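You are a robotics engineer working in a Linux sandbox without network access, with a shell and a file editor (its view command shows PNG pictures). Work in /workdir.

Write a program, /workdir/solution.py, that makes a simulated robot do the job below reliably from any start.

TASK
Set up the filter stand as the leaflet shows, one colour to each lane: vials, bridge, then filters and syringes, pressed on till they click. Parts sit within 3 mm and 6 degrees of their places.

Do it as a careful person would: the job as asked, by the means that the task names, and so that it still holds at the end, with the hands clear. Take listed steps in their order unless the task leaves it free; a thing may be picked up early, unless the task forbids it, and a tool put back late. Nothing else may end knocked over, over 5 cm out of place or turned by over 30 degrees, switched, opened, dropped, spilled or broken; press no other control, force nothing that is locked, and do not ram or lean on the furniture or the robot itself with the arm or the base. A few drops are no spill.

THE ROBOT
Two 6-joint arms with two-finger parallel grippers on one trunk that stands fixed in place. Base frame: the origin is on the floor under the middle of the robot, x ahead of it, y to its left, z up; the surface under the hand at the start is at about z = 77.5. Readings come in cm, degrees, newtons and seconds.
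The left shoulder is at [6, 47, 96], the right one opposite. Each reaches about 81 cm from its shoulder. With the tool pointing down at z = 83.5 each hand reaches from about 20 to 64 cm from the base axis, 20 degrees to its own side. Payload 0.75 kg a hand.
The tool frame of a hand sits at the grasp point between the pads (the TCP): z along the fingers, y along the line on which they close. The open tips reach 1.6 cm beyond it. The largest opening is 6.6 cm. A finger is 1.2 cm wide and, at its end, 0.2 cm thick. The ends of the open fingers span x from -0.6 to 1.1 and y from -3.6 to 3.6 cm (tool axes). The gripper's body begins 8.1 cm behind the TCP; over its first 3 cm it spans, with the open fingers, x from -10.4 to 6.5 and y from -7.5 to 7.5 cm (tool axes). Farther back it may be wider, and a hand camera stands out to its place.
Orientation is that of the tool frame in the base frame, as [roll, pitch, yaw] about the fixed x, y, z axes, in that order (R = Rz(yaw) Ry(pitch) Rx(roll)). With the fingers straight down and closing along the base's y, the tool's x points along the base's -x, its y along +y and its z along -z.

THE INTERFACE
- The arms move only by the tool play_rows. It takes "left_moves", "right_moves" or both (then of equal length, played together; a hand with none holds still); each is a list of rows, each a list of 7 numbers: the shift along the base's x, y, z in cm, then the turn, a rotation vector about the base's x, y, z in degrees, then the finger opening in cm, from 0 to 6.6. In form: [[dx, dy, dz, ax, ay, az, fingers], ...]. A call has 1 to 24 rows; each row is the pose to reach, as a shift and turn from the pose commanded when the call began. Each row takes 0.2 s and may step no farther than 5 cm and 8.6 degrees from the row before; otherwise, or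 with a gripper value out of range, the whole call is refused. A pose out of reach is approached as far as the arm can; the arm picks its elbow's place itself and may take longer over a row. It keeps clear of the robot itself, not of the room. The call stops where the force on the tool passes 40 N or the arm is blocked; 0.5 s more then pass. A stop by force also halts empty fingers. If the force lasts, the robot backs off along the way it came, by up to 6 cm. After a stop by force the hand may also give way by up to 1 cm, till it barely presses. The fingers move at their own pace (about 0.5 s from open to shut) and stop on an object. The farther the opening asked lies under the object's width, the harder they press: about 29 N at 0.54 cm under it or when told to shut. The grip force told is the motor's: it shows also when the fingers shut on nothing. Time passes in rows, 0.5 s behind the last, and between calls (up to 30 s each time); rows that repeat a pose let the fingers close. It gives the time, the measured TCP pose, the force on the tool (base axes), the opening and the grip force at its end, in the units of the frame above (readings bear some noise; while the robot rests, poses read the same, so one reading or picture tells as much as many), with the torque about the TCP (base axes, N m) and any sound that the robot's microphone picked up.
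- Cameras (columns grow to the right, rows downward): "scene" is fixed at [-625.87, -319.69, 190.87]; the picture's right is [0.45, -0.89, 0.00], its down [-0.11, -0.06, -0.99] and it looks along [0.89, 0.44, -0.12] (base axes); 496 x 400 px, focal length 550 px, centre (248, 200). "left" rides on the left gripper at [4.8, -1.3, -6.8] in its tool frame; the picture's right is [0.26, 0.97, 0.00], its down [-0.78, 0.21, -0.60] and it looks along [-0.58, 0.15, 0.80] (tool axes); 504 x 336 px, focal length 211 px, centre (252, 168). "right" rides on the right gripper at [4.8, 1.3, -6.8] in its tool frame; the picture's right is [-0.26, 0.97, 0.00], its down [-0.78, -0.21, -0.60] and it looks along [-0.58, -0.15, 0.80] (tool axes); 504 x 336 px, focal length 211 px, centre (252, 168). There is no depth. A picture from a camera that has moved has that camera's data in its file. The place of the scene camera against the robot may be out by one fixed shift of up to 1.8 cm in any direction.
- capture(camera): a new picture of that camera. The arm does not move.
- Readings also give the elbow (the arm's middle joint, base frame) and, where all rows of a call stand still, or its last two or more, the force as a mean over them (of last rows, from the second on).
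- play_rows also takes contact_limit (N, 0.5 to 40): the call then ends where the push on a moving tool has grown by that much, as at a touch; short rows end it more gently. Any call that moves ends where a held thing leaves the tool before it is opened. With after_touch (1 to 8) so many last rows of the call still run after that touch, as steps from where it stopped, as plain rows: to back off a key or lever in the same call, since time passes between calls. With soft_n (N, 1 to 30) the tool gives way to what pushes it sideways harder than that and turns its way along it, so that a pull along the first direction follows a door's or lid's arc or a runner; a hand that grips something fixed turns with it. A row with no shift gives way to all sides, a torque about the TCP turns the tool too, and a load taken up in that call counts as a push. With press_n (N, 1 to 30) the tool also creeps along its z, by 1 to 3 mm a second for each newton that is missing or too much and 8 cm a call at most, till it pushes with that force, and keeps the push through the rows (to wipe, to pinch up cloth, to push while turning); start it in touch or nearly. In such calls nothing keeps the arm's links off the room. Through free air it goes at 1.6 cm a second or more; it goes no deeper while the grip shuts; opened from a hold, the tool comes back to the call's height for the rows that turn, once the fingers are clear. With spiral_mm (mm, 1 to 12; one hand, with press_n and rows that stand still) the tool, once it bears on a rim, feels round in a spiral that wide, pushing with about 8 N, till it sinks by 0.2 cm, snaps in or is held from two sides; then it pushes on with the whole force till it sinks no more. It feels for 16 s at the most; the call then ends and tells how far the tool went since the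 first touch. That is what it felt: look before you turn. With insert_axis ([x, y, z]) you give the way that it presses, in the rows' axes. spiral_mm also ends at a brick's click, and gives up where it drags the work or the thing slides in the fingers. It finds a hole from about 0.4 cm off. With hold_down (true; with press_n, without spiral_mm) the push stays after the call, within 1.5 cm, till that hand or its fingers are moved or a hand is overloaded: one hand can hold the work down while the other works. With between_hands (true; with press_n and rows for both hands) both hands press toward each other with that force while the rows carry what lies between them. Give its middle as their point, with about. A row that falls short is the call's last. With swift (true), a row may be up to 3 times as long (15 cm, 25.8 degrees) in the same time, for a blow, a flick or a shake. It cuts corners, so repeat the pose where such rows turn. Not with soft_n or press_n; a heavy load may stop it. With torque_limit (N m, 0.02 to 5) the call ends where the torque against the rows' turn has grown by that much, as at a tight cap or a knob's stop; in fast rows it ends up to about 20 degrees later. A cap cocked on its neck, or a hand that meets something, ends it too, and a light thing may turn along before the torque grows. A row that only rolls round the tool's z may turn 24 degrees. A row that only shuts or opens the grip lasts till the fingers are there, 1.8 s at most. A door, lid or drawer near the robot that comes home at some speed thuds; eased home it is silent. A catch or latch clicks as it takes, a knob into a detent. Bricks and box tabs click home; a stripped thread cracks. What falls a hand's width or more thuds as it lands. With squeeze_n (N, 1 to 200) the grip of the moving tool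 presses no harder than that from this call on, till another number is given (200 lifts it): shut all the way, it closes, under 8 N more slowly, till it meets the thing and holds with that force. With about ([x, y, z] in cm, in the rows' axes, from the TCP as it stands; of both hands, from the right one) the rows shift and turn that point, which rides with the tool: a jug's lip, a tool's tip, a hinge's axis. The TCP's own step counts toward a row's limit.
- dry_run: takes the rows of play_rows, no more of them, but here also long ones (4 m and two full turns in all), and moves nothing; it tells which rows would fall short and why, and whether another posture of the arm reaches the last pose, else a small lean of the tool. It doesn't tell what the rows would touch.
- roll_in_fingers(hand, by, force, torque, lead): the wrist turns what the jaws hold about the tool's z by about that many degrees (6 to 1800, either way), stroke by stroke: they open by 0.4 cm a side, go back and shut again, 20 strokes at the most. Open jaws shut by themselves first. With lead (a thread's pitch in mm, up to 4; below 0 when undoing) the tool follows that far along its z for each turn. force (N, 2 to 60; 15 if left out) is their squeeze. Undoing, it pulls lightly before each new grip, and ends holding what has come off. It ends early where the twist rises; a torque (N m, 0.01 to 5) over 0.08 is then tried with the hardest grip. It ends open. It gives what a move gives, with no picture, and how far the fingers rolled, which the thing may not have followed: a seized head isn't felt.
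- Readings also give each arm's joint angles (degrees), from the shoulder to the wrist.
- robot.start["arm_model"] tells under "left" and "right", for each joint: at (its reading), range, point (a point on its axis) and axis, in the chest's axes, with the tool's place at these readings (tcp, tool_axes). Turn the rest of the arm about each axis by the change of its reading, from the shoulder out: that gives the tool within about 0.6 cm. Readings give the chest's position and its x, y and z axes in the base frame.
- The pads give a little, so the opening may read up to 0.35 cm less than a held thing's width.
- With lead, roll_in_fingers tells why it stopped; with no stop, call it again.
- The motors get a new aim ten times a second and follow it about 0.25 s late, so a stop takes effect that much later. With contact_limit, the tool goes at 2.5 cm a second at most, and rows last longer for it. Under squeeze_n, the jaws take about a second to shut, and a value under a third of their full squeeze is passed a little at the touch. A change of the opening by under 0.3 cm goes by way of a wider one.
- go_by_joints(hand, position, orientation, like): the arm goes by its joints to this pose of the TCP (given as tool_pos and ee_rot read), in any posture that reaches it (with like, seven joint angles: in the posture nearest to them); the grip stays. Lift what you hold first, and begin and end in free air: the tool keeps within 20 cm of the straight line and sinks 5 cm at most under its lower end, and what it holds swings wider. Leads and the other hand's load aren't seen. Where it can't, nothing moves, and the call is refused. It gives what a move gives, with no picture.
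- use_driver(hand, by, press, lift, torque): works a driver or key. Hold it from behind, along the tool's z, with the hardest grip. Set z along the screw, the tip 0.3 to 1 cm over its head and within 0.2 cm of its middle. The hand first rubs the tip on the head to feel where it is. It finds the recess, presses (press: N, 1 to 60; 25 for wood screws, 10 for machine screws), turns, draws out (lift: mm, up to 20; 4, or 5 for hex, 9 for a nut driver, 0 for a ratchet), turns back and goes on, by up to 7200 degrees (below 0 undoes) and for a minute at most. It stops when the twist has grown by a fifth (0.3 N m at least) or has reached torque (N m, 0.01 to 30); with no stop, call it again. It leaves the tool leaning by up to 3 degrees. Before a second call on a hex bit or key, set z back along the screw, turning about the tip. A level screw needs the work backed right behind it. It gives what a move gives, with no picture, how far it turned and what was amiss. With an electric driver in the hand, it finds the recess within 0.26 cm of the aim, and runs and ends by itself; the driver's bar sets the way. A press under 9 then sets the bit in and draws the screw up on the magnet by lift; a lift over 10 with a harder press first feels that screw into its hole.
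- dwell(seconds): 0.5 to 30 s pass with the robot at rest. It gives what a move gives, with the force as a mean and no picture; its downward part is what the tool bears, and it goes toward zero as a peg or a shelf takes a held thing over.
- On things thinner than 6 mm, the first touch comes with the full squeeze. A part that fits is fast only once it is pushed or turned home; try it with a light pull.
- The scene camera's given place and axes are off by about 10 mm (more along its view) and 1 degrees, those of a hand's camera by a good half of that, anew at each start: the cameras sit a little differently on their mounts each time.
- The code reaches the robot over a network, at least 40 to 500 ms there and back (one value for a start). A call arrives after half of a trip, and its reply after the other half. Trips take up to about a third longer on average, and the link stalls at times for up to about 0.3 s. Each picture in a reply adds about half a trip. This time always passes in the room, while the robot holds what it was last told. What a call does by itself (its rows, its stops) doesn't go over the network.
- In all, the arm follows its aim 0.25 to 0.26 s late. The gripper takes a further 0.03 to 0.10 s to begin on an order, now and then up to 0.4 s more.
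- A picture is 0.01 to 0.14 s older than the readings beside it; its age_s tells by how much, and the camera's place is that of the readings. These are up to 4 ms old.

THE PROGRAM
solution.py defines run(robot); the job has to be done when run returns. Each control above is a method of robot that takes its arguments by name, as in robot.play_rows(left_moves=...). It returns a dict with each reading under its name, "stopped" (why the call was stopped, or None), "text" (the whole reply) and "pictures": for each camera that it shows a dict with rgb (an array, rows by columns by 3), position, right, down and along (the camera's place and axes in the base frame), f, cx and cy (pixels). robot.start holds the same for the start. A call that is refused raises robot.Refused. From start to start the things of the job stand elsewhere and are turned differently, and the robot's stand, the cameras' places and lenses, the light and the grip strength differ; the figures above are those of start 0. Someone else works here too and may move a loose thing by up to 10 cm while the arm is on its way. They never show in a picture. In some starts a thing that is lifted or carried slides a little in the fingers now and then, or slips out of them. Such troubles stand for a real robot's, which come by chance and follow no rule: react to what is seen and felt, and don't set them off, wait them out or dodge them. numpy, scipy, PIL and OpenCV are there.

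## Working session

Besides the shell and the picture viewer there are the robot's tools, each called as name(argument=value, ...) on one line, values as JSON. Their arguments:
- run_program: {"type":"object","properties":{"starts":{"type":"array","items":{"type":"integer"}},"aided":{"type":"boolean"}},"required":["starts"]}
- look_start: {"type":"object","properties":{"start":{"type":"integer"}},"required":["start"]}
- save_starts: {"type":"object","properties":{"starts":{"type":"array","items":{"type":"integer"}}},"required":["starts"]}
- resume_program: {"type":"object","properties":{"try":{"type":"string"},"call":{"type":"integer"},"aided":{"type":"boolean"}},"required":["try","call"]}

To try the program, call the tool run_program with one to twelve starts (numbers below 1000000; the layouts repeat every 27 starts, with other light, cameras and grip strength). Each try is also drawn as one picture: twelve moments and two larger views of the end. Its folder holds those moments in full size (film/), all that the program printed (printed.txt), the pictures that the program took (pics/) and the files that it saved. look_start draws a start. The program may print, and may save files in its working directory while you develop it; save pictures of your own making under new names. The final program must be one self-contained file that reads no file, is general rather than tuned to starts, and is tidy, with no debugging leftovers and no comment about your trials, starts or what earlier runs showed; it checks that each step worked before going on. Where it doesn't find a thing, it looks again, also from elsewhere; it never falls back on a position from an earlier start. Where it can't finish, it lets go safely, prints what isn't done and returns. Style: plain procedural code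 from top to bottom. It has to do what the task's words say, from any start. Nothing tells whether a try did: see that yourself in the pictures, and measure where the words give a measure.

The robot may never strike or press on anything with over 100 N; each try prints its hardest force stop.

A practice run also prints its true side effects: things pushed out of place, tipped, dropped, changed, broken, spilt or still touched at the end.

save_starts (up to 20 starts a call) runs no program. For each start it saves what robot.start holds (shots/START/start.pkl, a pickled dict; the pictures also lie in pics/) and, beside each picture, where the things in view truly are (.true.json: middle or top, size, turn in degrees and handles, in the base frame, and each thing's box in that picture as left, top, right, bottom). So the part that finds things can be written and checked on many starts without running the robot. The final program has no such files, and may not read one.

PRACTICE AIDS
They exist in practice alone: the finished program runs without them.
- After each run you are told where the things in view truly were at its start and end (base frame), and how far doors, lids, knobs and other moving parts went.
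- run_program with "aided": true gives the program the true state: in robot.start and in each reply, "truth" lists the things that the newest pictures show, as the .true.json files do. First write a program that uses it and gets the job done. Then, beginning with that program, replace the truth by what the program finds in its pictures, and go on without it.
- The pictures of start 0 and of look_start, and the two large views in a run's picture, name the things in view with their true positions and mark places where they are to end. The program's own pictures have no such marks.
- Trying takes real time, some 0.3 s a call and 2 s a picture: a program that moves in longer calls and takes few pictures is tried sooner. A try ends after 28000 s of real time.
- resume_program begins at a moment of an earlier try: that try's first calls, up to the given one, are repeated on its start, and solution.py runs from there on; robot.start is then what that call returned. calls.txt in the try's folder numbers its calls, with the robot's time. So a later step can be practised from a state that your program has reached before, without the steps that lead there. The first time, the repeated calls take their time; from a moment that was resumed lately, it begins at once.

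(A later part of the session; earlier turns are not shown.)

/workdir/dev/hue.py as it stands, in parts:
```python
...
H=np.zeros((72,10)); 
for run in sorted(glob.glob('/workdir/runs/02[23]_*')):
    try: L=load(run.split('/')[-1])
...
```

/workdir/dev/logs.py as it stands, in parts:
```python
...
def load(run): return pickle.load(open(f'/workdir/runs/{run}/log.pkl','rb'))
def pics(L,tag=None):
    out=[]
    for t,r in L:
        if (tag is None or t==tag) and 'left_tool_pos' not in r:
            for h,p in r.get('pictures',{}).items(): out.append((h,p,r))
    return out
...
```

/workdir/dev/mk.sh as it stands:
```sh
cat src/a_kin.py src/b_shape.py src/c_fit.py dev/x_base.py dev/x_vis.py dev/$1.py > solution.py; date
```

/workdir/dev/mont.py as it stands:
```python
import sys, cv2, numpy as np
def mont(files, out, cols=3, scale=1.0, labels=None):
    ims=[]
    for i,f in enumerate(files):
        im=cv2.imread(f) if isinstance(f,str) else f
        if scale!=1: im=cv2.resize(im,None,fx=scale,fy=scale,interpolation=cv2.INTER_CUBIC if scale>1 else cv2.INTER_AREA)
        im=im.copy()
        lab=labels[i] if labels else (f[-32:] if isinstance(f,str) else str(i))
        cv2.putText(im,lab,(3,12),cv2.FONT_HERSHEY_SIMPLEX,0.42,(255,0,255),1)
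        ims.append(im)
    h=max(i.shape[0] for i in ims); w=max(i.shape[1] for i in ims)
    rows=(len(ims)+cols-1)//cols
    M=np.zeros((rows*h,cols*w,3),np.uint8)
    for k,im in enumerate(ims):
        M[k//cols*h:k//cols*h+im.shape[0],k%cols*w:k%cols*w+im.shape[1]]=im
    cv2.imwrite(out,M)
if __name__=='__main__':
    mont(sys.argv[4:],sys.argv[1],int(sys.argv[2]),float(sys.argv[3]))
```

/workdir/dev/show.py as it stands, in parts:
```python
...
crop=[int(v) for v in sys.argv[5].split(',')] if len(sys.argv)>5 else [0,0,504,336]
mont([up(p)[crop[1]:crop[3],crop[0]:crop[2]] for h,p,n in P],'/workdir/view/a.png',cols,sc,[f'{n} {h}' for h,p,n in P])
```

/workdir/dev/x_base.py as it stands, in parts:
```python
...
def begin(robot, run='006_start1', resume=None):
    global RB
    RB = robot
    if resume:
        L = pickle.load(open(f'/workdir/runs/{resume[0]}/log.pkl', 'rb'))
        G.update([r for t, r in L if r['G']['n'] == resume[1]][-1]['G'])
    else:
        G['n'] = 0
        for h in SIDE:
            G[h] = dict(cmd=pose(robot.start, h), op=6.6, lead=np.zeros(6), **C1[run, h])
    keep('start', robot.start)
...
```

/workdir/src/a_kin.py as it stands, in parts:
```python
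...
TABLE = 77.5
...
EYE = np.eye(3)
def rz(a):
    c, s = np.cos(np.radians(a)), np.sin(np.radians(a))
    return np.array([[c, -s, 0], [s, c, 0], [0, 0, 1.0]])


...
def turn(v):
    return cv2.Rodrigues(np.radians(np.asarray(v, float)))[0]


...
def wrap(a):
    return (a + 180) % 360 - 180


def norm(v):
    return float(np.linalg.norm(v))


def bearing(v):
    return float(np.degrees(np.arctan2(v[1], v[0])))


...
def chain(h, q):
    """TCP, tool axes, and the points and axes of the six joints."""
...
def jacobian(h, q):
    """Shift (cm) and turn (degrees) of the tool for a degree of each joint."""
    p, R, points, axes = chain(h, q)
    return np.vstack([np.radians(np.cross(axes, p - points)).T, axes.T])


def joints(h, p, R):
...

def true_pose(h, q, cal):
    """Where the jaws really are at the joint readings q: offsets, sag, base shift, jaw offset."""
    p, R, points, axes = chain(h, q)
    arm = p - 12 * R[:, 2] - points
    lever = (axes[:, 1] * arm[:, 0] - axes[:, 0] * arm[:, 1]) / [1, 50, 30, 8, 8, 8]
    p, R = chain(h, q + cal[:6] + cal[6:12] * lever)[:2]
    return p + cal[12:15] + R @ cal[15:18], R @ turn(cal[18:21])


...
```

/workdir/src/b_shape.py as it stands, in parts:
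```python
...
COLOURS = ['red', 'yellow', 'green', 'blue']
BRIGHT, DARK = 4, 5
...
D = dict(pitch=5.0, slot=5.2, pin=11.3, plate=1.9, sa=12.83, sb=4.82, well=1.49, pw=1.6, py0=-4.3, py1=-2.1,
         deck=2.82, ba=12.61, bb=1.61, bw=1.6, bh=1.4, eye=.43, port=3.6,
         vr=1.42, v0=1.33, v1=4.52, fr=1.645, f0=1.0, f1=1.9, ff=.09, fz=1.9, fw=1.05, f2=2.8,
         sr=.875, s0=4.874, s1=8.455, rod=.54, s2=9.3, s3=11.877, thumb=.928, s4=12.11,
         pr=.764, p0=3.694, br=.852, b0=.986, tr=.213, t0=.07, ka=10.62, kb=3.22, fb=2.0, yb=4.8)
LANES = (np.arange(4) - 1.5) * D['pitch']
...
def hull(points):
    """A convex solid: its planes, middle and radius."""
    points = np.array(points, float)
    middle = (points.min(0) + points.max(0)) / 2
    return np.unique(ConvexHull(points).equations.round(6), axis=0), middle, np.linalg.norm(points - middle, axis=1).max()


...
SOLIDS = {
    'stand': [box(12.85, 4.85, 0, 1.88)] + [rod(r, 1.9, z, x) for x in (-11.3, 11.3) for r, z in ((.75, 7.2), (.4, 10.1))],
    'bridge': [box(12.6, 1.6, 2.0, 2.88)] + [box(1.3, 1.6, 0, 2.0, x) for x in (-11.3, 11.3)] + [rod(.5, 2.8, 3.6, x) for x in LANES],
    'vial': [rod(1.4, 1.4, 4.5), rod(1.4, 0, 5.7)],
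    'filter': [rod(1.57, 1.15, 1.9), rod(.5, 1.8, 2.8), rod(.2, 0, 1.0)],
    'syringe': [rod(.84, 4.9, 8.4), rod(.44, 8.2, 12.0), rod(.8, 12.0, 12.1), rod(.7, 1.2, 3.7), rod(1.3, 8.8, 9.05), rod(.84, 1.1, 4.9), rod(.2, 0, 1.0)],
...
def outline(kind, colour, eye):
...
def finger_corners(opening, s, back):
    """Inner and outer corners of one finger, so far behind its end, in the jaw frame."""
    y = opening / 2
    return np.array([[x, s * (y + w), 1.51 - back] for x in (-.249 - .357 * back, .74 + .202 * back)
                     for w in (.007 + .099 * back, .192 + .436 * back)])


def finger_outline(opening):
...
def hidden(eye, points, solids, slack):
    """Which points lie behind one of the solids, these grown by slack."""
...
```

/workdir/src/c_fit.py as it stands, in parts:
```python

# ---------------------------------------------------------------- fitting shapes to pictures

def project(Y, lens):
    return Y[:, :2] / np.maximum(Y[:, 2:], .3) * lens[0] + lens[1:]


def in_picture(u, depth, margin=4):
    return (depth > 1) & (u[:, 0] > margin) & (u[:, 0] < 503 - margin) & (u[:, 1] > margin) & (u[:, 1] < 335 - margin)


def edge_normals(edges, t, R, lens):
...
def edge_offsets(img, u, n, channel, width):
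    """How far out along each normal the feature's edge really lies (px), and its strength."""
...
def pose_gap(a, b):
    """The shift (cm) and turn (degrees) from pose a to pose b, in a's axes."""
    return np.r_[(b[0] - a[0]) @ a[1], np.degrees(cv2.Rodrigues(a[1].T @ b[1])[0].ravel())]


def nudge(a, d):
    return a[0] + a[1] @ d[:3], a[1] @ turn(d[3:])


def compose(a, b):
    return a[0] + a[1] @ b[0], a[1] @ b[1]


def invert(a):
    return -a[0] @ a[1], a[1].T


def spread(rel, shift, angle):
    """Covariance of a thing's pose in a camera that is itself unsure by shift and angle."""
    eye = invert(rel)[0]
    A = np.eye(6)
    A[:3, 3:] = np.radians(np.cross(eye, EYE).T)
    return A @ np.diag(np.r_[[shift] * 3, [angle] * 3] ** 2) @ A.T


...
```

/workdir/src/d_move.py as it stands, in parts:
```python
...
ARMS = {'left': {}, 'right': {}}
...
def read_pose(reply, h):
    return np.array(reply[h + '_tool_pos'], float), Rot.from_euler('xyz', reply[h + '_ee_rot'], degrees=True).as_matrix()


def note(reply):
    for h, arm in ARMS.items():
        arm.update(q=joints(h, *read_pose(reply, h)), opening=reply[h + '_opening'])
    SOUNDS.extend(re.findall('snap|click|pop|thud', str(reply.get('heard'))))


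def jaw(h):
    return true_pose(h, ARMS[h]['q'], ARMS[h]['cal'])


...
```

```bash
cd /workdir; python3 - <<'E'
s=open('src/a_kin.py').read()
old=s[s.index('def true_pose'):s.index('def aim')]
new='''def loads(h, q):
    """How much of the arm's weight bears on each joint."""
    p, R, points, axes = chain(h, q)
    arm = p - 12 * R[:, 2] - points
    return (axes[:, 1] * arm[:, 0] - axes[:, 0] * arm[:, 1]) / [1, 50, 30, 8, 8, 8]


def true_pose(h, q, cal):
    """Where the jaws really are at the joint readings q: offsets, sag, base shift, jaw offset."""
    p, R = chain(h, q + cal[:6] + cal[6:12] * loads(h, q))[:2]
    return p + cal[12:15] + R @ cal[15:18], R @ turn(cal[18:21])


'''
open('src/a_kin.py','w').write(s.replace(old,new))
s=open('src/c_fit.py').read()
old=s[s.index('def spread'):]
new='''def carry(b):
    """How a nudge of a pose shows in the pose b that rides on it."""
    A = np.zeros((6, 6))
    A[:3, :3] = A[3:, 3:] = b[1].T
    A[:3, 3:] = b[1].T @ np.radians(np.cross(EYE, b[0]).T)
    return A


def edge_slopes(edges, rel, lens):
    """Where edge samples show, their outward normals, and how far a nudge of the pose moves them out (px)."""
    P, u, n = edge_normals(edges, *rel, lens)
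    z = np.maximum(P[:, 2:], .3)
    g = (np.c_[n, -(n * P[:, :2]).sum(1, keepdims=True) / z] * lens[0] / z) @ rel[1]
    return u, n, np.c_[g, np.radians(np.cross(edges[0], g))], in_picture(u, P[:, 2])


def fit(pic, edges_at, rel, cov, width, prior=None):
    """Moves the pose rel (thing in camera) till the edges lie on the picture's. Gives None if too little shows."""
    prior = rel if prior is None else prior
    firm = np.linalg.inv(cov)
    widths = np.r_[np.geomspace(width, 1.5, int(2.5 + 2.5 * np.log(width))), 1.5]
    for step, width in enumerate(widths):
        if step in (0, len(widths) // 2):
            edges = edges_at(rel)
            if len(edges[0]) < 12:
                return None
        u, n, J, seen = edge_slopes(edges, rel, pic['lens'])
        off, strength = edge_offsets(pic['img'], u, n, edges[3], width)
        w = (seen & (strength > 4)) / (1 + (off / (.3 * width)) ** 2) ** 2 / max(.45, .3 * width) ** 2
        J = np.c_[J, edges[3][:, None] == np.arange(6)]
        A, b = J.T @ (J * w[:, None]), J.T @ (w * off)
        bias = A[:6, 6:] / (np.diag(A)[6:] + EDGE_BIAS ** -2)
        info, pull = A[:6, :6] - bias @ A[6:, :6], b[:6] - bias @ b[6:]
        last = rel
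        rel = nudge(rel, np.linalg.solve(info + firm, pull - firm @ pose_gap(prior, rel)))
    if seen.sum() < 12:
        return None
    good = seen & (strength > 4) & (abs(off) < max(.9, .035 * pic['lens'][0] / norm(rel[0])))
    tinted = seen & (edges[3] < BRIGHT)
    share = good.sum() / seen.sum()
    return dict(rel=rel, at=last, info=info, pull=pull, count=int(good.sum()), share=share,
                tinted=(good & tinted).sum() / tinted.sum() if tinted.sum() > 8 else share - .15)
'''
s=s.replace(old,new).replace('''def project(Y''','''EDGE_BIAS = .15


def project(Y''',1)
open('src/c_fit.py','w').write(s)
E
cat > src/e_world.py <<'E'


# ---------------------------------------------------------------- what is known of arms and things

PARTS = [colour + ' ' + kind for kind in ('vial', 'filter', 'syringe') for colour in COLOURS]
NAMES = ['stand', 'bridge'] + PARTS + ['filter block', 'syringe block']
SIZE = 2 * 27 + 6 * len(NAMES)
ORIGIN = np.zeros(3), EYE
CAL_SIGMA = np.r_[[2.5] * 6, .01, .7, .7, .5, .5, .2, .6, .6, .4, [.06] * 3, [.15] * 3]
SHAPE_SIGMA = np.array([.012, .012, .012, .06, .06, .06])
THINGS = {}
COV = np.zeros((SIZE, SIZE))


def reset_belief(states, sigma):
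    COV[states] = COV[:, states] = 0
    COV[states, states] = np.diag(np.square(sigma))


def put(name, on, pose, sigma):
    """Takes a thing to be at this pose on the table (None), on another thing or in a hand."""
    THINGS[name].update(on=on, pose=pose)
    reset_belief(THINGS[name]['states'], sigma)


def known(kinds=None):
    return [name for name, thing in THINGS.items() if thing['pose'] is not None and (kinds is None or thing['kind'] in kinds)]


def where(name):
    if name is None:
        return ORIGIN
    if name in ARMS:
        return jaw(name)
    return compose(where(THINGS[name]['on']), THINGS[name]['pose'])


def root(name):
    """The hand that carries a thing, or else the thing at the bottom of its stack."""
    return name if name in ARMS or THINGS[name]['on'] is None else root(THINGS[name]['on'])


def slope(name, q=None):
    """How the pose of a thing, or of a hand at the readings q, depends on all that is estimated."""
    H = np.zeros((6, SIZE))
    if name in ARMS:
        arm = ARMS[name]
        q = arm['q'] if q is None else q
        back = np.kron(np.eye(2), true_pose(name, q, arm['cal'])[1].T)
        J = back @ jacobian(name, q + arm['cal'][:6])
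        H[:, arm['states']] = np.c_[J, J * loads(name, q), back[:, :3], np.eye(6)]
    elif name is not None:
        H = carry(THINGS[name]['pose']) @ slope(THINGS[name]['on'])
        H[:, THINGS[name]['states']] = np.eye(6)
    return H


def camera(pic):
    arm = ARMS[pic['hand']]
    return compose(true_pose(pic['hand'], pic['q'], arm['cal']), arm['camera'])


def camera_slope(pic):
    arm = ARMS[pic['hand']]
    H = carry(arm['camera']) @ slope(pic['hand'], pic['q'])
    H[:, arm['camera states']] = np.eye(6)
    return H


def relation(pic, name):
    rel = compose(invert(camera(pic)), where(name))
    return rel, slope(name) - carry(rel) @ camera_slope(pic)


def age(pic):
    """The part of the jaws' offset that no model explains fades as the posture changes."""
    arm = ARMS[pic['hand']]
    keep = np.exp(-.02 - norm(pic['q'] - arm['last seen']) / 50)
    states = slice(arm['states'].stop - 6, arm['states'].stop)
    arm['cal'][15:] *= keep
    COV[states] *= keep
    COV[:, states] *= keep
    COV[states, states] += np.diag((1 - keep ** 2) * CAL_SIGMA[15:] ** 2)
    arm['last seen'] = pic['q']


def weigh(pic, name, found):
    """The Kalman step that a fit asks for: its change of the state and of the covariance, and how surprising it is."""
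    rel, H = relation(pic, name)
    PH = COV @ H.T
    damping = np.eye(6) + found['info'] @ (H @ PH + np.diag(SHAPE_SIGMA ** 2))
    gap = pose_gap(rel, found['at'])
    if THINGS[name]['colour'] is not None:
        gap[5] = 0
    force = np.linalg.solve(damping, found['pull'] + found['info'] @ gap)
    return PH @ force, PH @ np.linalg.solve(damping, found['info']) @ PH.T, force @ H @ PH @ force


def absorb(step, shrink):
    for arm in ARMS.values():
        arm['cal'] += step[arm['states']]
        arm['camera'] = nudge(arm['camera'], step[arm['camera states']])
    for name in known():
        THINGS[name]['pose'] = nudge(THINGS[name]['pose'], step[THINGS[name]['states']])
    COV[:] -= (shrink + shrink.T) / 2


# ---------------------------------------------------------------- finding things in pictures

HUES = [(3, 18), (47, 20), (131, 35), (219, 25)]
REST = {'stand': 0, 'bridge': 0, 'vial': 0, 'filter': 1.0, 'syringe': .8}
TINT = {'vial': (D['v0'], D['vr'], 9), 'filter': (D['f0'], D['fr'], 4.5), 'syringe': (D['s0'], D['sr'], 8)}
PATCH = {'stand': (-3.2, 1.94), 'bridge': (0, 2.84)}
OPAQUE = {'vial': 1, 'syringe': 4}


def shot_pose(shot):
    axes = np.array([shot['right'], shot['down'], shot['along']]).T
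    return np.array(shot['position'], float), Rot.from_matrix(axes).as_matrix()


def picture(h, shot):
    img = np.asarray(shot['rgb'], np.float32)
    lens = np.array([shot['f'], shot['cx'] - .5, shot['cy'] - .5])
    hue, saturation, value = cv2.split(cv2.cvtColor(cv2.GaussianBlur(img, (0, 0), .7) / 255, cv2.COLOR_RGB2HSV))
    blobs = []
    for colour, (middle, width) in enumerate(HUES):
        mask = (abs(wrap(hue - middle)) < width) & (saturation > .36) & (saturation * value > .09)
        n, labels, stats = cv2.connectedComponentsWithStats(mask.astype(np.uint8))[:3]
        for k in np.flatnonzero(stats[1:, 4] > 12) + 1:
            pixels = np.argwhere(labels == k)[:, ::-1]
            blobs.append((colour, np.c_[(pixels - lens[1:]) / lens[0], np.ones(len(pixels))]))
    opening = ARMS[h]['opening']
    fingers = [hull(np.r_[finger_corners(opening, s, 0), finger_corners(opening, s, 7.5)]) for s in (-1, 1)]
    q = joints(h, *compose(shot_pose(shot), invert(ARMS[h]['mount'])))
    return dict(hand=h, img=img, lens=lens, blobs=blobs, fingers=fingers, q=q)


def find_fingers(h, pics):
    """Learns how the camera sits on the hand from the open fingers in its pictures."""
    arm = ARMS[h]
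    mean = dict(pics[0], img=np.mean([pic['img'] for pic in pics], 0))
    grey = cv2.GaussianBlur(np.log(mean['img'].mean(2) + 10), (0, 0), 1)
    edges, rel = finger_outline(arm['opening']), invert(arm['mount'])
    P, u, n = edge_normals(edges, *rel, mean['lens'])
    across = np.arange(-1.5, 1.6, .12)
    shifts = np.array([[x, y, z] for z in np.arange(-1.5, 1.6, .3) for x in across for y in across])
    u = project((P + shifts[:, None]).reshape(-1, 3), mean['lens']).reshape(len(shifts), -1, 2)
    outside, inside = (cv2.remap(grey, (u + k * n).astype(np.float32), None, cv2.INTER_LINEAR, borderMode=cv2.BORDER_REPLICATE)
                       for k in (3, -3))
    shift = shifts[np.clip(outside - inside, -.5, .5).mean(1).argmax()]
    cov = carry(rel) @ np.diag([.25] * 3 + [.36] * 3) @ carry(rel).T
    found = fit(mean, lambda _: edges, (rel[0] + shift, rel[1]), cov, 8, rel)
    if found and found['share'] > .4:
        rel, cov = found['rel'], np.linalg.inv(found['info'] + np.linalg.inv(cov))
    arm['camera'] = invert(rel)
    arm['camera cov'] = carry(arm['camera']) @ cov @ carry(arm['camera']).T + np.diag([.02 ** 2] * 3 + [.05 ** 2] * 3)


def viewer(pic, name):
    """A function that gives the edges of a thing which nothing hides, at any pose in this picture."""
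    thing, back = THINGS[name], invert(camera(pic))
    kind = thing['kind']
    others = [(compose(back, where(other)), SOLIDS[THINGS[other]['kind']]) for other in known() if other != name]

    def edges_at(rel):
        eye = invert(rel)[0]
        edges = outline(kind, thing['colour'], eye)
        P = edges[0] @ rel[1].T + rel[0]
        keep = in_picture(project(P, pic['lens']), P[:, 2])
        if kind == 'syringe' and thing['on'] not in ARMS:
            keep &= edges[3] < BRIGHT
        keep[keep] = ~hidden(eye, edges[0][keep], SOLIDS[kind][:OPAQUE.get(kind)], -.06)
        for pose, solids in [(invert(ARMS[pic['hand']]['camera']), pic['fingers'])] + others:
            if keep.any():
                keep[keep] = ~hidden(-pose[0] @ pose[1], (P[keep] - pose[0]) @ pose[1], solids, .06)
        return [v[keep] for v in edges]
    return edges_at


def guesses(pic, name):
    """Poses at which a thing would explain coloured spots of the picture."""
    thing, (eye, axes) = THINGS[name], camera(pic)
    kind, out, spots = thing['kind'], [], []
    for colour, rays in pic['blobs']:
        rays = rays @ axes.T
        if kind in PATCH:
            ray, z, radius, area = rays.mean(0), TABLE + PATCH[kind][1], 0, 5.5
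        elif colour == thing['colour']:
            ray = rays[np.argmin(rays[:, 2] / np.linalg.norm(rays, axis=1))]
            z, radius, area = TABLE + REST[kind] + TINT[kind][0], *TINT[kind][1:]
        else:
            continue
        depth = (z - eye[2]) / min(ray[2], -1e-3)
        spot = eye + depth * ray + radius * np.r_[ray[:2], 0] / norm(ray[:2])
        if 15 < spot[0] < 85 and abs(spot[1]) < 85 and .15 < len(rays) * (depth / pic['lens'][0]) ** 2 / norm(ray) / area < 2.5:
            spots.append((colour, spot))
    if kind not in PATCH:
        return [(np.r_[spot[:2], TABLE + REST[kind]], EYE) for colour, spot in spots]
    for (i, a), (j, b) in sorted(((a, b) for a in spots for b in spots if a[0] < b[0]), key=lambda v: v[0][0] - v[1][0]):
        scale = (LANES[j] - LANES[i]) / max(norm(b - a), .1)
        R = rz(bearing(b - a))
        p = eye + ((a + b) / 2 - eye) * (scale if j - i > 1 else 1) - R @ [(LANES[i] + LANES[j]) / 2, *PATCH[kind]]
        if .75 < scale < 1.3 and all(norm(p - other[0]) > 4 or norm(R - other[1]) > .3 for other in out):
            out.append((p, R))
    return out


def convincing(found):
    return found is not None and found['tinted'] > .6 and found['share'] > .4 and found['count'] >= 18


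def looseness(name):
    """How far a thing that merely stands somewhere may be from where it is thought to be."""
    kind = THINGS[name]['kind']
    if kind in TINT:
        return np.array([5, 5, .3 if kind == 'vial' else .05, .7, .7, .01])
    return np.array([5, 5, .03, .1, .1, 20])


def candidates(pic, name, near=None):
    """All good fits of a thing to the picture, if need be only within near cm of its last place."""
    view, H, edges_at, out = camera(pic), camera_slope(pic), viewer(pic, name), []
    for pose in guesses(pic, name):
        rel = compose(invert(view), pose)
        cov = carry(rel) @ H @ COV @ H.T @ carry(rel).T
        if near is not None and norm((pose[0] - where(name)[0])[:2]) > near + 3 * np.sqrt(cov[0, 0] + cov[1, 1]):
            continue
        level = compose(invert(view), (np.r_[pose[0][:2], TABLE + REST[THINGS[name]['kind']]], pose[1]))
        width = np.clip(pic['lens'][0] / norm(rel[0]) * (1.5 if THINGS[name]['kind'] in PATCH else .7), 3.5, 14)
        found = fit(pic, edges_at, rel, cov + np.diag(looseness(name) ** 2), width, level)
        if convincing(found):
            found.update(pose=compose(view, found['rel']), score=found['count'] * found['tinted'] ** 3 * found['share'])
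            out.append(found)
    return out


def track(pic, name):
    """Refines the belief by a thing that shows where it is expected. Gives None if it can't show there at all."""
    rel, H = relation(pic, name)
    cov = H @ COV @ H.T + np.diag(SHAPE_SIGMA ** 2)
    edges_at = viewer(pic, name)
    edges = edges_at(rel)
    if len(edges[0]) < 24:
        return None
    J = edge_slopes(edges, rel, pic['lens'])[2]
    blur = np.sqrt(np.einsum('ni,ij,nj->n', J, cov, J).max())
    found = fit(pic, edges_at, rel, cov, np.clip(2.5 * blur + 1.5, 3, pic['lens'][0] / norm(rel[0]) + 3))
    if convincing(found):
        step, shrink, surprise = weigh(pic, name, found)
        if surprise < 30:
            absorb(step, shrink)
            return True
    return False


def refind(pic, name, near):
    """Looks for a standing thing round its last place, and takes it as moved only if nothing else explains it."""
    found = max(candidates(pic, name, near), key=lambda f: f['score'], default=None)
    if found is None:
        return False
    if weigh(pic, name, found)[2] > 30 or (THINGS[name]['colour'] is None and abs(pose_gap(where(name), found['pose'])[5]) > 20):
        put(name, None, upright(found['pose'], name), looseness(name))
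    absorb(*weigh(pic, name, found)[:2])
    return True


def upright(pose, name):
    return np.r_[pose[0][:2], TABLE + REST[THINGS[name]['kind']]], rz(bearing(pose[1][:, 0]))


def discover(name, pics):
    """Places a thing where most pictures agree on it."""
    found = [(f, pic) for pic in pics for f in candidates(pic, name)]
    support = [sum(g['score'] for g, _ in found if norm(g['pose'][0] - f['pose'][0]) < 3) + f['score'] for f, _ in found]
    if found:
        best, pic = found[int(np.argmax(support))]
        put(name, None, upright(best['pose'], name), looseness(name))
        age(pic)
        absorb(*weigh(pic, name, best)[:2])
    return bool(found)


def place_block(kind):
    """The block lies under the row of parts that stand in it."""
    spots = np.array([where(name)[0] for name in known([kind])])
    if len(spots) > 1:
        along = np.linalg.svd(spots[:, :2] - spots[:, :2].mean(0))[2][0]
        offsets = spots[:, :2] @ along
        middle = spots[:, :2].mean(0) + along * ((offsets.min() + offsets.max()) / 2 - offsets.mean())
        put(kind + ' block', None, (np.r_[middle, TABLE], rz(bearing(along))), [.3, .3, .03, .1, .1, 2])


def study(pics):
    """Finds the things in a round of pictures, and with them the errors of the arms."""
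    for name in ['stand', 'bridge'] + PARTS:
        if THINGS[name]['pose'] is not None or discover(name, pics):
            for pic in sorted(pics, key=lambda pic: norm(relation(pic, name)[0][0])):
                age(pic)
                if track(pic, name) is False:
                    found = max(candidates(pic, name, 1), key=lambda f: f['score'], default=None)
                    if found and weigh(pic, name, found)[2] < 30:
                        absorb(*weigh(pic, name, found)[:2])


def begin_belief():
    for arm in ARMS.values():
        reset_belief(arm['states'], CAL_SIGMA)
        reset_belief(arm['camera states'], np.zeros(6))
        COV[arm['camera states'], arm['camera states']] = arm['camera cov']


def begin(start):
    note(start)
    for k, (h, arm) in enumerate(ARMS.items()):
        mount = compose(invert(read_pose(start, h)), shot_pose(start['pictures'][h]))
        arm.update({'command': arm['q'].copy(), 'lead': np.zeros(6), 'exact': False, 'grip': 6.6, 'cal': np.zeros(21),
                    'mount': mount, 'camera': mount, 'last seen': arm['q'],
                    'states': slice(27 * k, 27 * k + 21), 'camera states': slice(27 * k + 21, 27 * k + 27)})
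    for k, name in enumerate(NAMES):
        colour, kind = (COLOURS.index(name.split()[0]), name.split()[1]) if name in PARTS else (None, name)
        THINGS[name] = dict(kind=kind, colour=colour, pose=None, on=None, states=slice(54 + 6 * k, 60 + 6 * k))
E
cat > dev/lib.py <<'E'
import sys,glob,pickle,time,os
import numpy as np
sys.path.insert(0,'/workdir/dev')
from mont import mont
for f in sorted(glob.glob('/workdir/src/*.py')): exec(compile(open(f).read(),f,'exec'))
np.set_printoptions(precision=2, suppress=True, linewidth=220)
TN={'filter stand':'stand','port bridge':'bridge','collecting vial':'vial','disc filter':'filter','sample syringe':'syringe','filter block':'filter block','syringe block':'syringe block'}
def loadlog(pre): return pickle.load(open(sorted(glob.glob('/workdir/runs/'+pre+'*'))[0]+'/log.pkl','rb'))
def alltruth(L):
    T={}
    for n,kw,r in L:
        for x in r.get('truth',[]): T[x['name'],round(x['centre'][0]/1.5),round(x['centre'][1]/1.5)]=x
    return list(T.values())
def overlay(pic,s=2,names=None):
    im=cv2.resize(cv2.cvtColor((255*(pic['img']/255.)**.8).astype(np.uint8),cv2.COLOR_RGB2BGR),None,fx=s,fy=s,interpolation=cv2.INTER_CUBIC)
    items=[(finger_outline(pic.get('op',ARMS[pic['hand']]['opening'])),invert(ARMS[pic['hand']]['camera']))]
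    for name in names or known():
        rel=relation(pic,name)[0]; items.append((viewer(pic,name)(rel),rel))
    for E,rel in items:
        for p in project(E[0]@rel[1].T+rel[0],pic['lens']):
            if np.abs(p).max()<2000: cv2.circle(im,(int((p[0]+.5)*s),int((p[1]+.5)*s)),1 if s>1 else 0,(255,0,255),-1)
    return cv2.rotate(im,cv2.ROTATE_180)
E
cat > dev/t1.py <<'E'
exec(open('/workdir/dev/lib.py').read())
runs=sys.argv[1:] or [r.split('/')[-1] for r in sorted(glob.glob('/workdir/runs/02[23]_*')) if os.path.exists(r+'/log.pkl')]
for run in runs:
    t0=time.time(); L=loadlog(run); COV[:]=0; begin(L[0][2]); pics=[]
    for n,kw,r in L[1:]:
        if n=='capture': pics.append(picture(kw['camera'],r['pictures'][kw['camera']]))
        else: note(r)
    for h in ARMS: find_fingers(h,[p for p in pics if p['hand']==h])
    begin_belief(); t1=time.time(); study(pics); t2=time.time()
    for k in('filter','syringe'): place_block(k)
    begin_belief()
    for name in known(): put(name,None,upright(where(name),name) if 'block' not in name else where(name),looseness(name)*[.06,.06,1,1,1,.1])
    for arm in ARMS.values():
        pass
    stat={}
    for pic in pics:
        age(pic)
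        for name in known(): stat.setdefault(name,[]).append({None:'.',True:'+',False:'-'}[track(pic,name)])
    T=alltruth(L); print(run,'%.1f %.1f %.1f'%(t1-t0,t2-t1,time.time()-t2),[name for name in NAMES if name not in known()])
    for h,a in ARMS.items(): print('  ',h,a['cal'][:15],pose_gap(a['mount'],a['camera']))
    E=[]
    for name in known():
        p=where(name)[0]; x=min([x for x in T if TN.get(x['name'])==THINGS[name]['kind']],key=lambda x:norm(p[:2]-x['centre'][:2]))
        e=np.r_[p[:2]-x['centre'][:2],p[2]-x['foot_top_z'][0]]; E.append(e)
        if len(sys.argv)>1: print('    %-15s'%name,''.join(stat[name]),p,e)
    E=np.array(E); print('   mean',E.mean(0),'max dev',abs(E-E.mean(0)).max(0),'ok',sum(s.count('+') for s in stat.values()),'bad',sum(s.count('-') for s in stat.values()))
    if len(sys.argv)>1: mont([overlay(p,1) for p in pics],'/workdir/view/a.png',4,1,[str(k) for k in range(len(pics))])
E
python3 dev/t1.py 023_start35
```

```text
023_start35 0.4 6.5 1.3 []
   left [ 1.65  0.03  0.11 -3.19 -1.27  1.68  0.    0.   -0.12 -0.04  0.02  0.    0.02 -0.15 -0.2 ] [ 0.07  0.3  -1.4   0.16 -0.16 -0.52]
   right [-0.28  0.13  0.26 -1.52  2.03 -0.29  0.    0.02  0.08  0.03 -0.03  0.    0.03  0.07  0.02] [ 0.1   0.23 -1.66 -0.05  0.03  0.03]
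    stand           .+.+++++++++++ [50.38 -9.25 77.48] [-0.32 -0.55 -0.02]
    bridge          ..++...+.+..+- [ 28.6  -12.72  77.51] [-0.3  -0.22  0.01]
    red vial        ..+...+..++... [34.05 10.65 77.47] [-0.05 -0.35 -0.03]
    yellow vial     ..+......++... [26.95  5.84 77.5 ] [-0.15 -0.16  0.  ]
    green vial      +++++++...--.. [44.68 12.87 77.91] [-0.02 -0.43  0.01]
    blue vial       .++++++...+..- [59.68  9.56 77.46] [-0.02 -0.64 -0.04]
    red filter      .......++..-++ [ 41.78 -38.95  78.47] [-0.62 -0.45 -0.03]
    yellow filter   .......+++..-+ [ 39.62 -49.15  78.48] [-0.78 -0.45 -0.02]
    green filter    ........++.-++ [ 42.87 -33.86  78.47] [-0.63 -0.46 -0.03]
    blue filter     .......++..--+ [ 40.7  -44.06  78.48] [-0.7  -0.46 -0.02]
    red syringe     ...+...++..--. [ 60.45 -48.24  78.31] [-0.85 -0.64  0.01]
    yellow syringe  ...+...+--.--. [ 59.1  -43.3   78.33] [-0.7  -0.7   0.03]
    green syringe   ...++..+--.--. [ 56.34 -33.2   78.33] [-0.56 -0.6   0.03]
    blue syringe    ...-...-+-.++. [ 57.72 -38.21  78.31] [-0.68 -0.61  0.01]
    filter block    .......++-.+++ [ 41.26 -41.53  77.52] [-0.64 -0.43  0.02]
    syringe block   ...++..+++.++. [ 58.47 -40.8   77.5 ] [-0.63 -0.7  -0.  ]
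   mean [-0.48 -0.49 -0.  ] max dev [0.46 0.33 0.04] ok 76 bad 23
```

View /workdir/view/a.png

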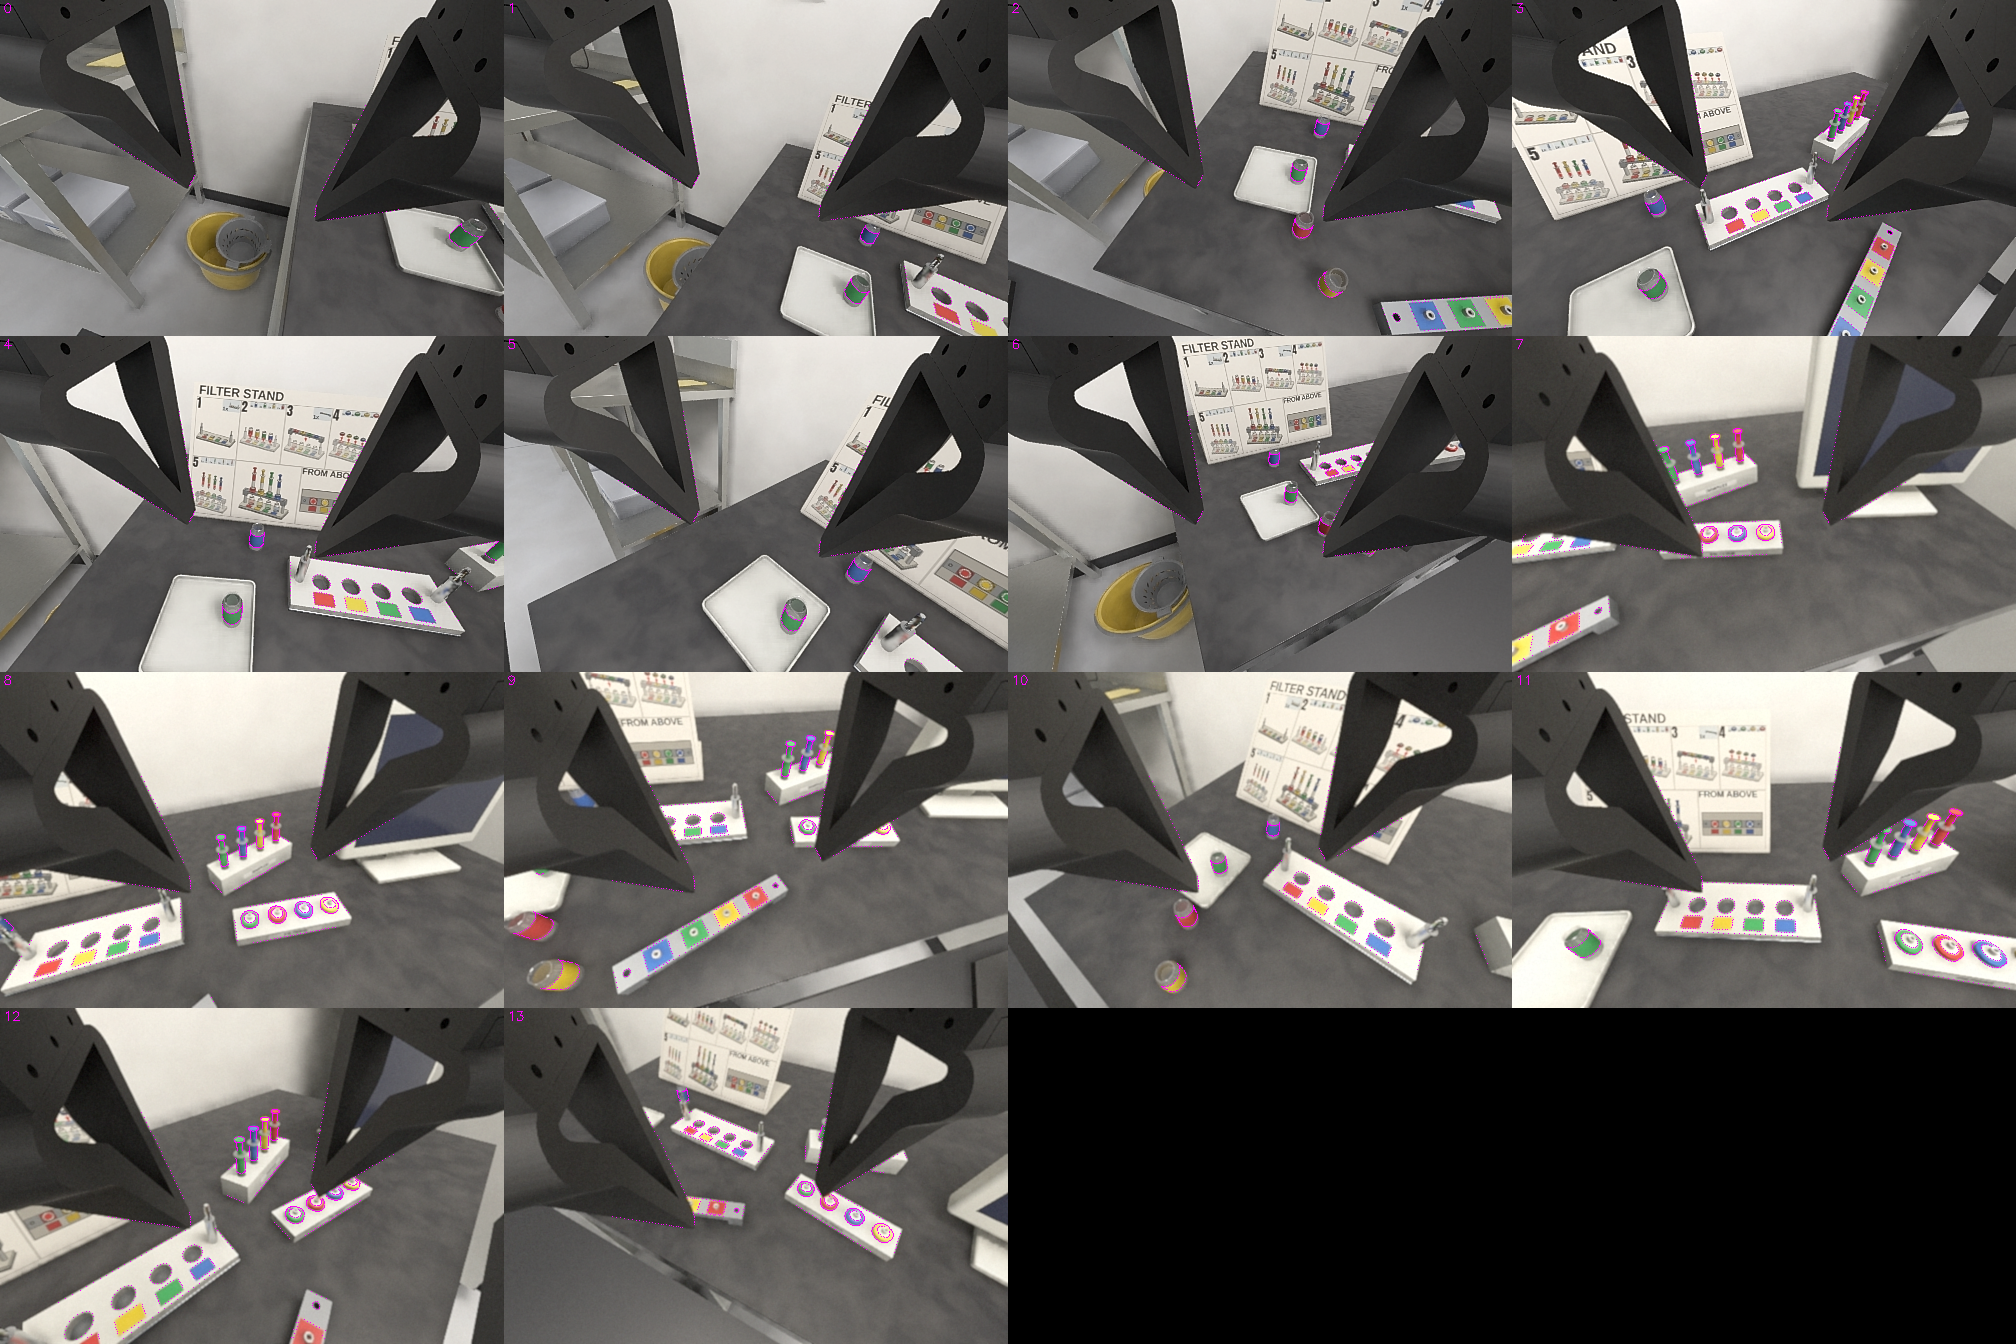

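```bash
cd /workdir; python3 dev/t1.py
```

```text
022_start33 0.5 8.2 1.5 []
   left [ 0.8   0.18 -0.86 -1.96 -0.61 -1.41  0.    0.04  0.27  0.07 -0.17 -0.   -0.08 -0.07 -0.28] [-0.56 -0.49 -0.26  0.39  0.79  0.25]
   right [-0.49 -0.18  0.15  0.02  1.15 -2.63  0.    0.18 -0.09  0.07 -0.02 -0.   -0.04  0.21 -0.24] [ 0.41  1.02 -0.12  0.93  0.2   0.31]
   mean [ 0.06 -0.09 -0.  ] max dev [0.38 0.16 0.05] ok 114 bad 7
022_start37 0.4 8.6 1.8 []
   left [-0.72  0.15 -0.37  1.25  2.41  1.49  0.    0.13  0.32 -0.06 -0.17  0.    0.01  0.17 -0.09] [-0.01 -0.65 -0.15 -0.31 -0.35  0.16]
   right [ 0.47  0.26 -0.37 -0.62 -0.54 -3.04  0.   -0.04  0.21 -0.11 -0.2   0.   -0.34 -0.03 -0.14] [ 0.03  0.33 -0.77  0.18  0.69  0.94]
   mean [-0.53  0.29 -0.  ] max dev [0.36 0.28 0.04] ok 109 bad 31
023_start27 0.4 7.0 1.5 []
   left [-0.77 -0.01 -0.04  1.8   1.78 -2.02  0.    0.02  0.03 -0.09 -0.12  0.    0.08  0.12 -0.07] [-0.31 -0.25  0.37 -0.16 -0.11 -0.55]
   right [ 0.07 -0.46 -0.24  0.67 -0.38  5.79  0.    0.18  0.24  0.08  0.21 -0.   -0.16 -0.21 -0.4 ] [-0.86  0.33 -0.96 -0.1   0.43 -0.54]
   mean [-0.27  0.08  0.  ] max dev [0.2  0.1  0.04] ok 103 bad 10
023_start29 0.4 6.6 1.4 []
   left [ 0.93  0.02 -0.31 -3.25  0.76 -0.57  0.    0.18 -0.08 -0.04  0.1  -0.   -0.11 -0.14 -0.23] [ 0.17  0.14 -1.41  0.55  0.    0.27]
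   right [ 0.27 -0.1  -0.24 -0.9   0.88  2.26  0.    0.12  0.07 -0.05 -0.    0.    0.04  0.18 -0.18] [ 0.35  0.07  0.14 -0.79  0.31 -0.01]
   mean [-0.15  0.16 -0.  ] max dev [0.09 0.09 0.04] ok 100 bad 12
023_start31 0.4 6.1 1.6 []
   left [-0.17  0.33  0.27 -1.38  1.54  1.77  0.   -0.02 -0.33  0.12 -0.08  0.   -0.18 -0.02 -0.02] [-0.2   0.48 -0.09  0.04 -0.05 -0.28]
   right [-0.31 -0.23 -0.23  2.14 -0.84  0.93  0.    0.02  0.28 -0.05  0.12  0.   -0.18 -0.02 -0.2 ] [ 0.11 -0.12  1.77 -0.   -0.48  0.32]
   mean [-0.1   0.49 -0.01] max dev [0.27 0.27 0.08] ok 94 bad 25
023_start34 0.5 6.4 1.6 []
   left [-1.21  0.3  -0.66  3.94 -1.58  3.36  0.   -0.22  0.07  0.12  0.04  0.    0.14  0.23 -0.06] [0.02 0.15 0.36 0.36 0.43 0.08]
   right [-0.33  0.01 -0.47  1.   -3.55  0.8   0.   -0.08  0.19 -0.06  0.23  0.   -0.35 -0.39 -0.24] [ 0.14  0.83 -1.07  0.17  0.04  0.18]
   mean [ 0.99 -0.19 -0.  ] max dev [0.16 0.07 0.06] ok 98 bad 15
023_start35 0.5 7.0 1.3 []
   left [ 1.65  0.03  0.11 -3.19 -1.27  1.68  0.    0.   -0.12 -0.04  0.02  0.    0.02 -0.15 -0.2 ] [ 0.07  0.3  -1.4   0.16 -0.16 -0.52]
   right [-0.28  0.13  0.26 -1.52  2.03 -0.29  0.    0.02  0.08  0.03 -0.03  0.    0.03  0.07  0.02] [ 0.1   0.23 -1.66 -0.05  0.03  0.03]
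   mean [-0.48 -0.49 -0.  ] max dev [0.46 0.33 0.04] ok 76 bad 23
023_start38 0.4 5.9 1.4 []
   left [-0.64 -0.11 -0.27  2.74 -0.46 -1.95  0.    0.01 -0.02 -0.05 -0.03  0.    0.    0.21 -0.11] [-0.92  0.12 -0.54  0.02  0.07 -0.12]
   right [-0.78 -0.47  0.22  1.19 -0.18 -0.5   0.   -0.07  0.16 -0.13 -0.06  0.    0.03 -0.11 -0.2 ] [ 0.4   1.07 -0.05  0.33 -0.47 -0.39]
   mean [ 0.07 -0.24 -0.  ] max dev [0.19 0.15 0.05] ok 116 bad 1
023_start40 0.4 7.3 1.6 []
   left [-0.    0.23 -0.53  1.2  -0.41  0.15  0.   -0.24 -0.06  0.06  0.29 -0.   -0.1   0.24 -0.33] [0.1  0.22 0.43 0.59 0.1  0.67]
   right [ 0.12  0.02 -0.52 -1.39  0.73  3.2   0.   -0.21  0.35 -0.1   0.   -0.   -0.12 -0.04 -0.22] [ 0.07  0.33 -0.92  0.14 -1.01  0.06]
   mean [-0.08 -0.35 -0.01] max dev [0.37 0.09 0.08] ok 121 bad 11
023_start45 0.5 8.7 1.5 []
   left [ 0.35 -0.38  1.2  -6.04 -1.42 -2.03  0.    0.47 -0.52  0.05 -0.14 -0.   -1.98  0.53 -0.05] [-0.01 -0.15 -0.52  0.79  0.97 -0.01]
   right [ 0.72 -0.4   0.53  2.62  0.92 -0.42  0.    0.25  0.   -0.13 -0.01  0.    1.4   0.76 -0.02] [-0.52  0.17  0.07  0.23  0.17  0.76]
   mean [-0.7   2.08 -0.01] max dev [0.87 0.49 0.08] ok 116 bad 2
023_start49 0.4 6.6 1.6 []
   left [-0.04  0.14 -0.13  2.33 -3.36 -1.58  0.   -0.03 -0.21 -0.01 -0.02 -0.   -0.18  0.24 -0.25] [-0.14  0.17  0.24  0.24 -0.26 -0.03]
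   right [-0.52 -0.19  0.02 -0.42  0.09  1.32  0.    0.07  0.04 -0.1   0.11  0.    0.07 -0.03 -0.17] [-0.24  0.37 -0.21  0.11 -0.18 -0.3 ]
   mean [ 0.46 -0.51 -0.01] max dev [0.43 0.23 0.06] ok 106 bad 15
023_start51 0.4 6.6 1.5 []
   left [ 0.48  0.08  0.03 -2.68  0.35  0.3   0.    0.1  -0.18 -0.1   0.   -0.   -0.33  0.02 -0.22] [ 0.64 -0.03  1.31  0.24 -0.26 -0.11]
   right [-0.05  0.14  0.18  1.21  0.01  0.07  0.    0.1  -0.24 -0.1  -0.14  0.    0.14 -0.01 -0.  ] [-0.37 -0.04  0.05  0.38  0.28  0.02]
   mean [-0.03  0.45 -0.02] max dev [0.33 0.12 0.08] ok 116 bad 11
```

```bash
cd /workdir; cat > dev/t2.py <<'E'
exec(open('/workdir/dev/lib.py').read())
L=loadlog(sys.argv[1]); begin(L[0][2]); pics=[]
for n,kw,r in L[1:]:
    if n=='capture': pics.append(picture(kw['camera'],r['pictures'][kw['camera']])); pics[-1]['k']=len(pics)-1
    else: note(r)
for h in ARMS: find_fingers(h,[p for p in pics if p['hand']==h])
begin_belief()
w0=weigh; last={}
def weigh(pic,name,f):
    o=w0(pic,name,f); last.update(k=pic['k'],name=name,f=f,s=o[2]); return o
a0=absorb; N=[0]
def absorb(*a):
    a0(*a); N[0]+=1; f=last['f']
    if N[0]<int(sys.argv[2]) or last['s']>12: print(last['k'],last['name'],f['count'],'%.2f %.2f s=%.1f'%(f['share'],f['tinted'],last['s']),where(last['name'])[0],ARMS['left']['cal'][[0,1,2,3,4,5,12,13,14]],ARMS['right']['cal'][[0,1,2,3,4,5,12,13,14]])
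study(pics)
E
python3 dev/t2.py 023_start45 22
```

```text
5 stand 234 0.97 0.97 s=6.6 [43.99 27.67 77.5 ] [ 0.65  0.13  0.03 -5.99 -0.21  0.05 -0.05 -0.03 -0.02] [0. 0. 0. 0. 0. 0. 0. 0. 0.]
5 stand 219 0.90 0.86 s=23.1 [42.22 29.78 77.5 ] [ 0.02 -0.65  1.16 -5.63  0.63  4.17 -0.54  0.68 -0.03] [0. 0. 0. 0. 0. 0. 0. 0. 0.]
4 stand 191 0.89 0.80 s=24.9 [42.75 29.26 77.5 ] [ 0.   -0.81  0.76 -5.78 -0.42 -0.72 -1.18  1.09 -0.35] [0. 0. 0. 0. 0. 0. 0. 0. 0.]
1 stand 226 0.95 0.92 s=4.5 [43.18 28.63 77.5 ] [-0.09 -0.45  0.19 -5.65 -0.85 -2.03 -1.31  0.93 -0.18] [0. 0. 0. 0. 0. 0. 0. 0. 0.]
3 stand 29 0.94 0.79 s=0.9 [43.28 28.73 77.5 ] [-0.13 -0.45  0.32 -5.77 -0.93 -1.89 -1.23  0.97 -0.13] [0. 0. 0. 0. 0. 0. 0. 0. 0.]
2 stand 192 0.91 0.83 s=1.3 [43.31 28.72 77.5 ] [-0.15 -0.49  0.43 -5.7  -1.01 -2.01 -1.23  0.98 -0.13] [0. 0. 0. 0. 0. 0. 0. 0. 0.]
0 stand 180 0.95 0.93 s=1.1 [43.36 28.67 77.5 ] [-0.17 -0.6   0.43 -5.69 -1.09 -2.04 -1.21  0.97 -0.13] [0. 0. 0. 0. 0. 0. 0. 0. 0.]
6 stand 226 0.94 0.90 s=0.7 [43.33 28.63 77.5 ] [-0.15 -0.41  0.38 -5.68 -1.01 -2.04 -1.24  0.97 -0.14] [0. 0. 0. 0. 0. 0. 0. 0. 0.]
10 stand 161 0.91 0.93 s=8.7 [42.98 28.06 77.5 ] [ 0.03 -0.29  0.22 -5.67 -0.84 -2.11 -1.54  0.54 -0.21] [-0.41  1.62 -1.97  2.72  1.72 -2.14  0.65  0.7   0.26]
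11 stand 90 0.94 0.88 s=0.8 [42.97 28.06 77.5 ] [ 0.05 -0.29  0.22 -5.67 -0.83 -2.11 -1.54  0.55 -0.21] [-0.54  1.56 -1.83  2.91  1.47 -2.29  0.67  0.69  0.27]
5 bridge 171 0.97 0.98 s=0.1 [30.58 42.32 77.5 ] [ 0.04 -0.28  0.23 -5.69 -0.83 -2.12 -1.54  0.55 -0.21] [-0.54  1.56 -1.82  2.92  1.45 -2.29  0.67  0.69  0.27]
0 bridge 170 0.97 0.94 s=1.3 [30.57 42.28 77.5 ] [ 0.04 -0.21  0.24 -5.74 -0.91 -2.08 -1.58  0.57 -0.18] [-0.54  1.58 -1.84  2.92  1.44 -2.31  0.67  0.69  0.27]
1 bridge 132 0.97 0.95 s=0.3 [30.57 42.28 77.5 ] [ 0.02 -0.19  0.28 -5.74 -0.97 -2.08 -1.58  0.56 -0.14] [-0.55  1.6  -1.86  2.93  1.44 -2.33  0.68  0.69  0.27]
6 bridge 168 0.95 0.92 s=0.4 [30.56 42.28 77.5 ] [ 0.02 -0.18  0.35 -5.75 -0.97 -2.05 -1.6   0.57 -0.14] [-0.54  1.61 -1.86  2.93  1.43 -2.34  0.68  0.69  0.27]
5 bridge 170 0.97 0.98 s=0.2 [30.56 42.28 77.5 ] [ 0.02 -0.18  0.35 -5.76 -0.97 -2.04 -1.6   0.57 -0.14] [-0.54  1.61 -1.86  2.93  1.43 -2.34  0.68  0.69  0.27]
2 bridge 166 0.94 0.91 s=0.6 [30.57 42.29 77.51] [-0.   -0.19  0.43 -5.76 -1.06 -2.02 -1.61  0.57 -0.11] [-0.54  1.64 -1.9   2.93  1.43 -2.37  0.69  0.69  0.27]
5 red vial 60 0.83 0.83 s=0.4 [56.7  25.39 77.41] [-0.   -0.19  0.43 -5.77 -1.05 -2.01 -1.61  0.58 -0.11] [-0.53  1.64 -1.91  2.93  1.43 -2.37  0.69  0.69  0.27]
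5 red vial 59 0.82 0.82 s=0.4 [56.79 25.45 77.31] [-0.   -0.19  0.43 -5.77 -1.05 -2.   -1.62  0.58 -0.11] [-0.53  1.65 -1.91  2.93  1.43 -2.37  0.69  0.7   0.27]
4 red vial 59 0.84 0.84 s=1.0 [56.79 25.42 77.26] [-0.01 -0.22  0.49 -5.77 -1.08 -2.03 -1.6   0.58 -0.11] [-0.54  1.65 -1.92  2.93  1.44 -2.37  0.69  0.7   0.27]
3 red vial 66 0.94 0.94 s=0.6 [56.88 25.46 77.14] [-0.   -0.24  0.51 -5.78 -1.08 -2.02 -1.61  0.58 -0.12] [-0.54  1.66 -1.92  2.92  1.43 -2.37  0.69  0.7   0.27]
1 red vial 58 0.83 0.83 s=0.2 [56.85 25.43 77.17] [ 0.   -0.21  0.49 -5.77 -1.07 -2.03 -1.61  0.58 -0.12] [-0.54  1.65 -1.92  2.93  1.43 -2.37  0.69  0.7   0.27]
```

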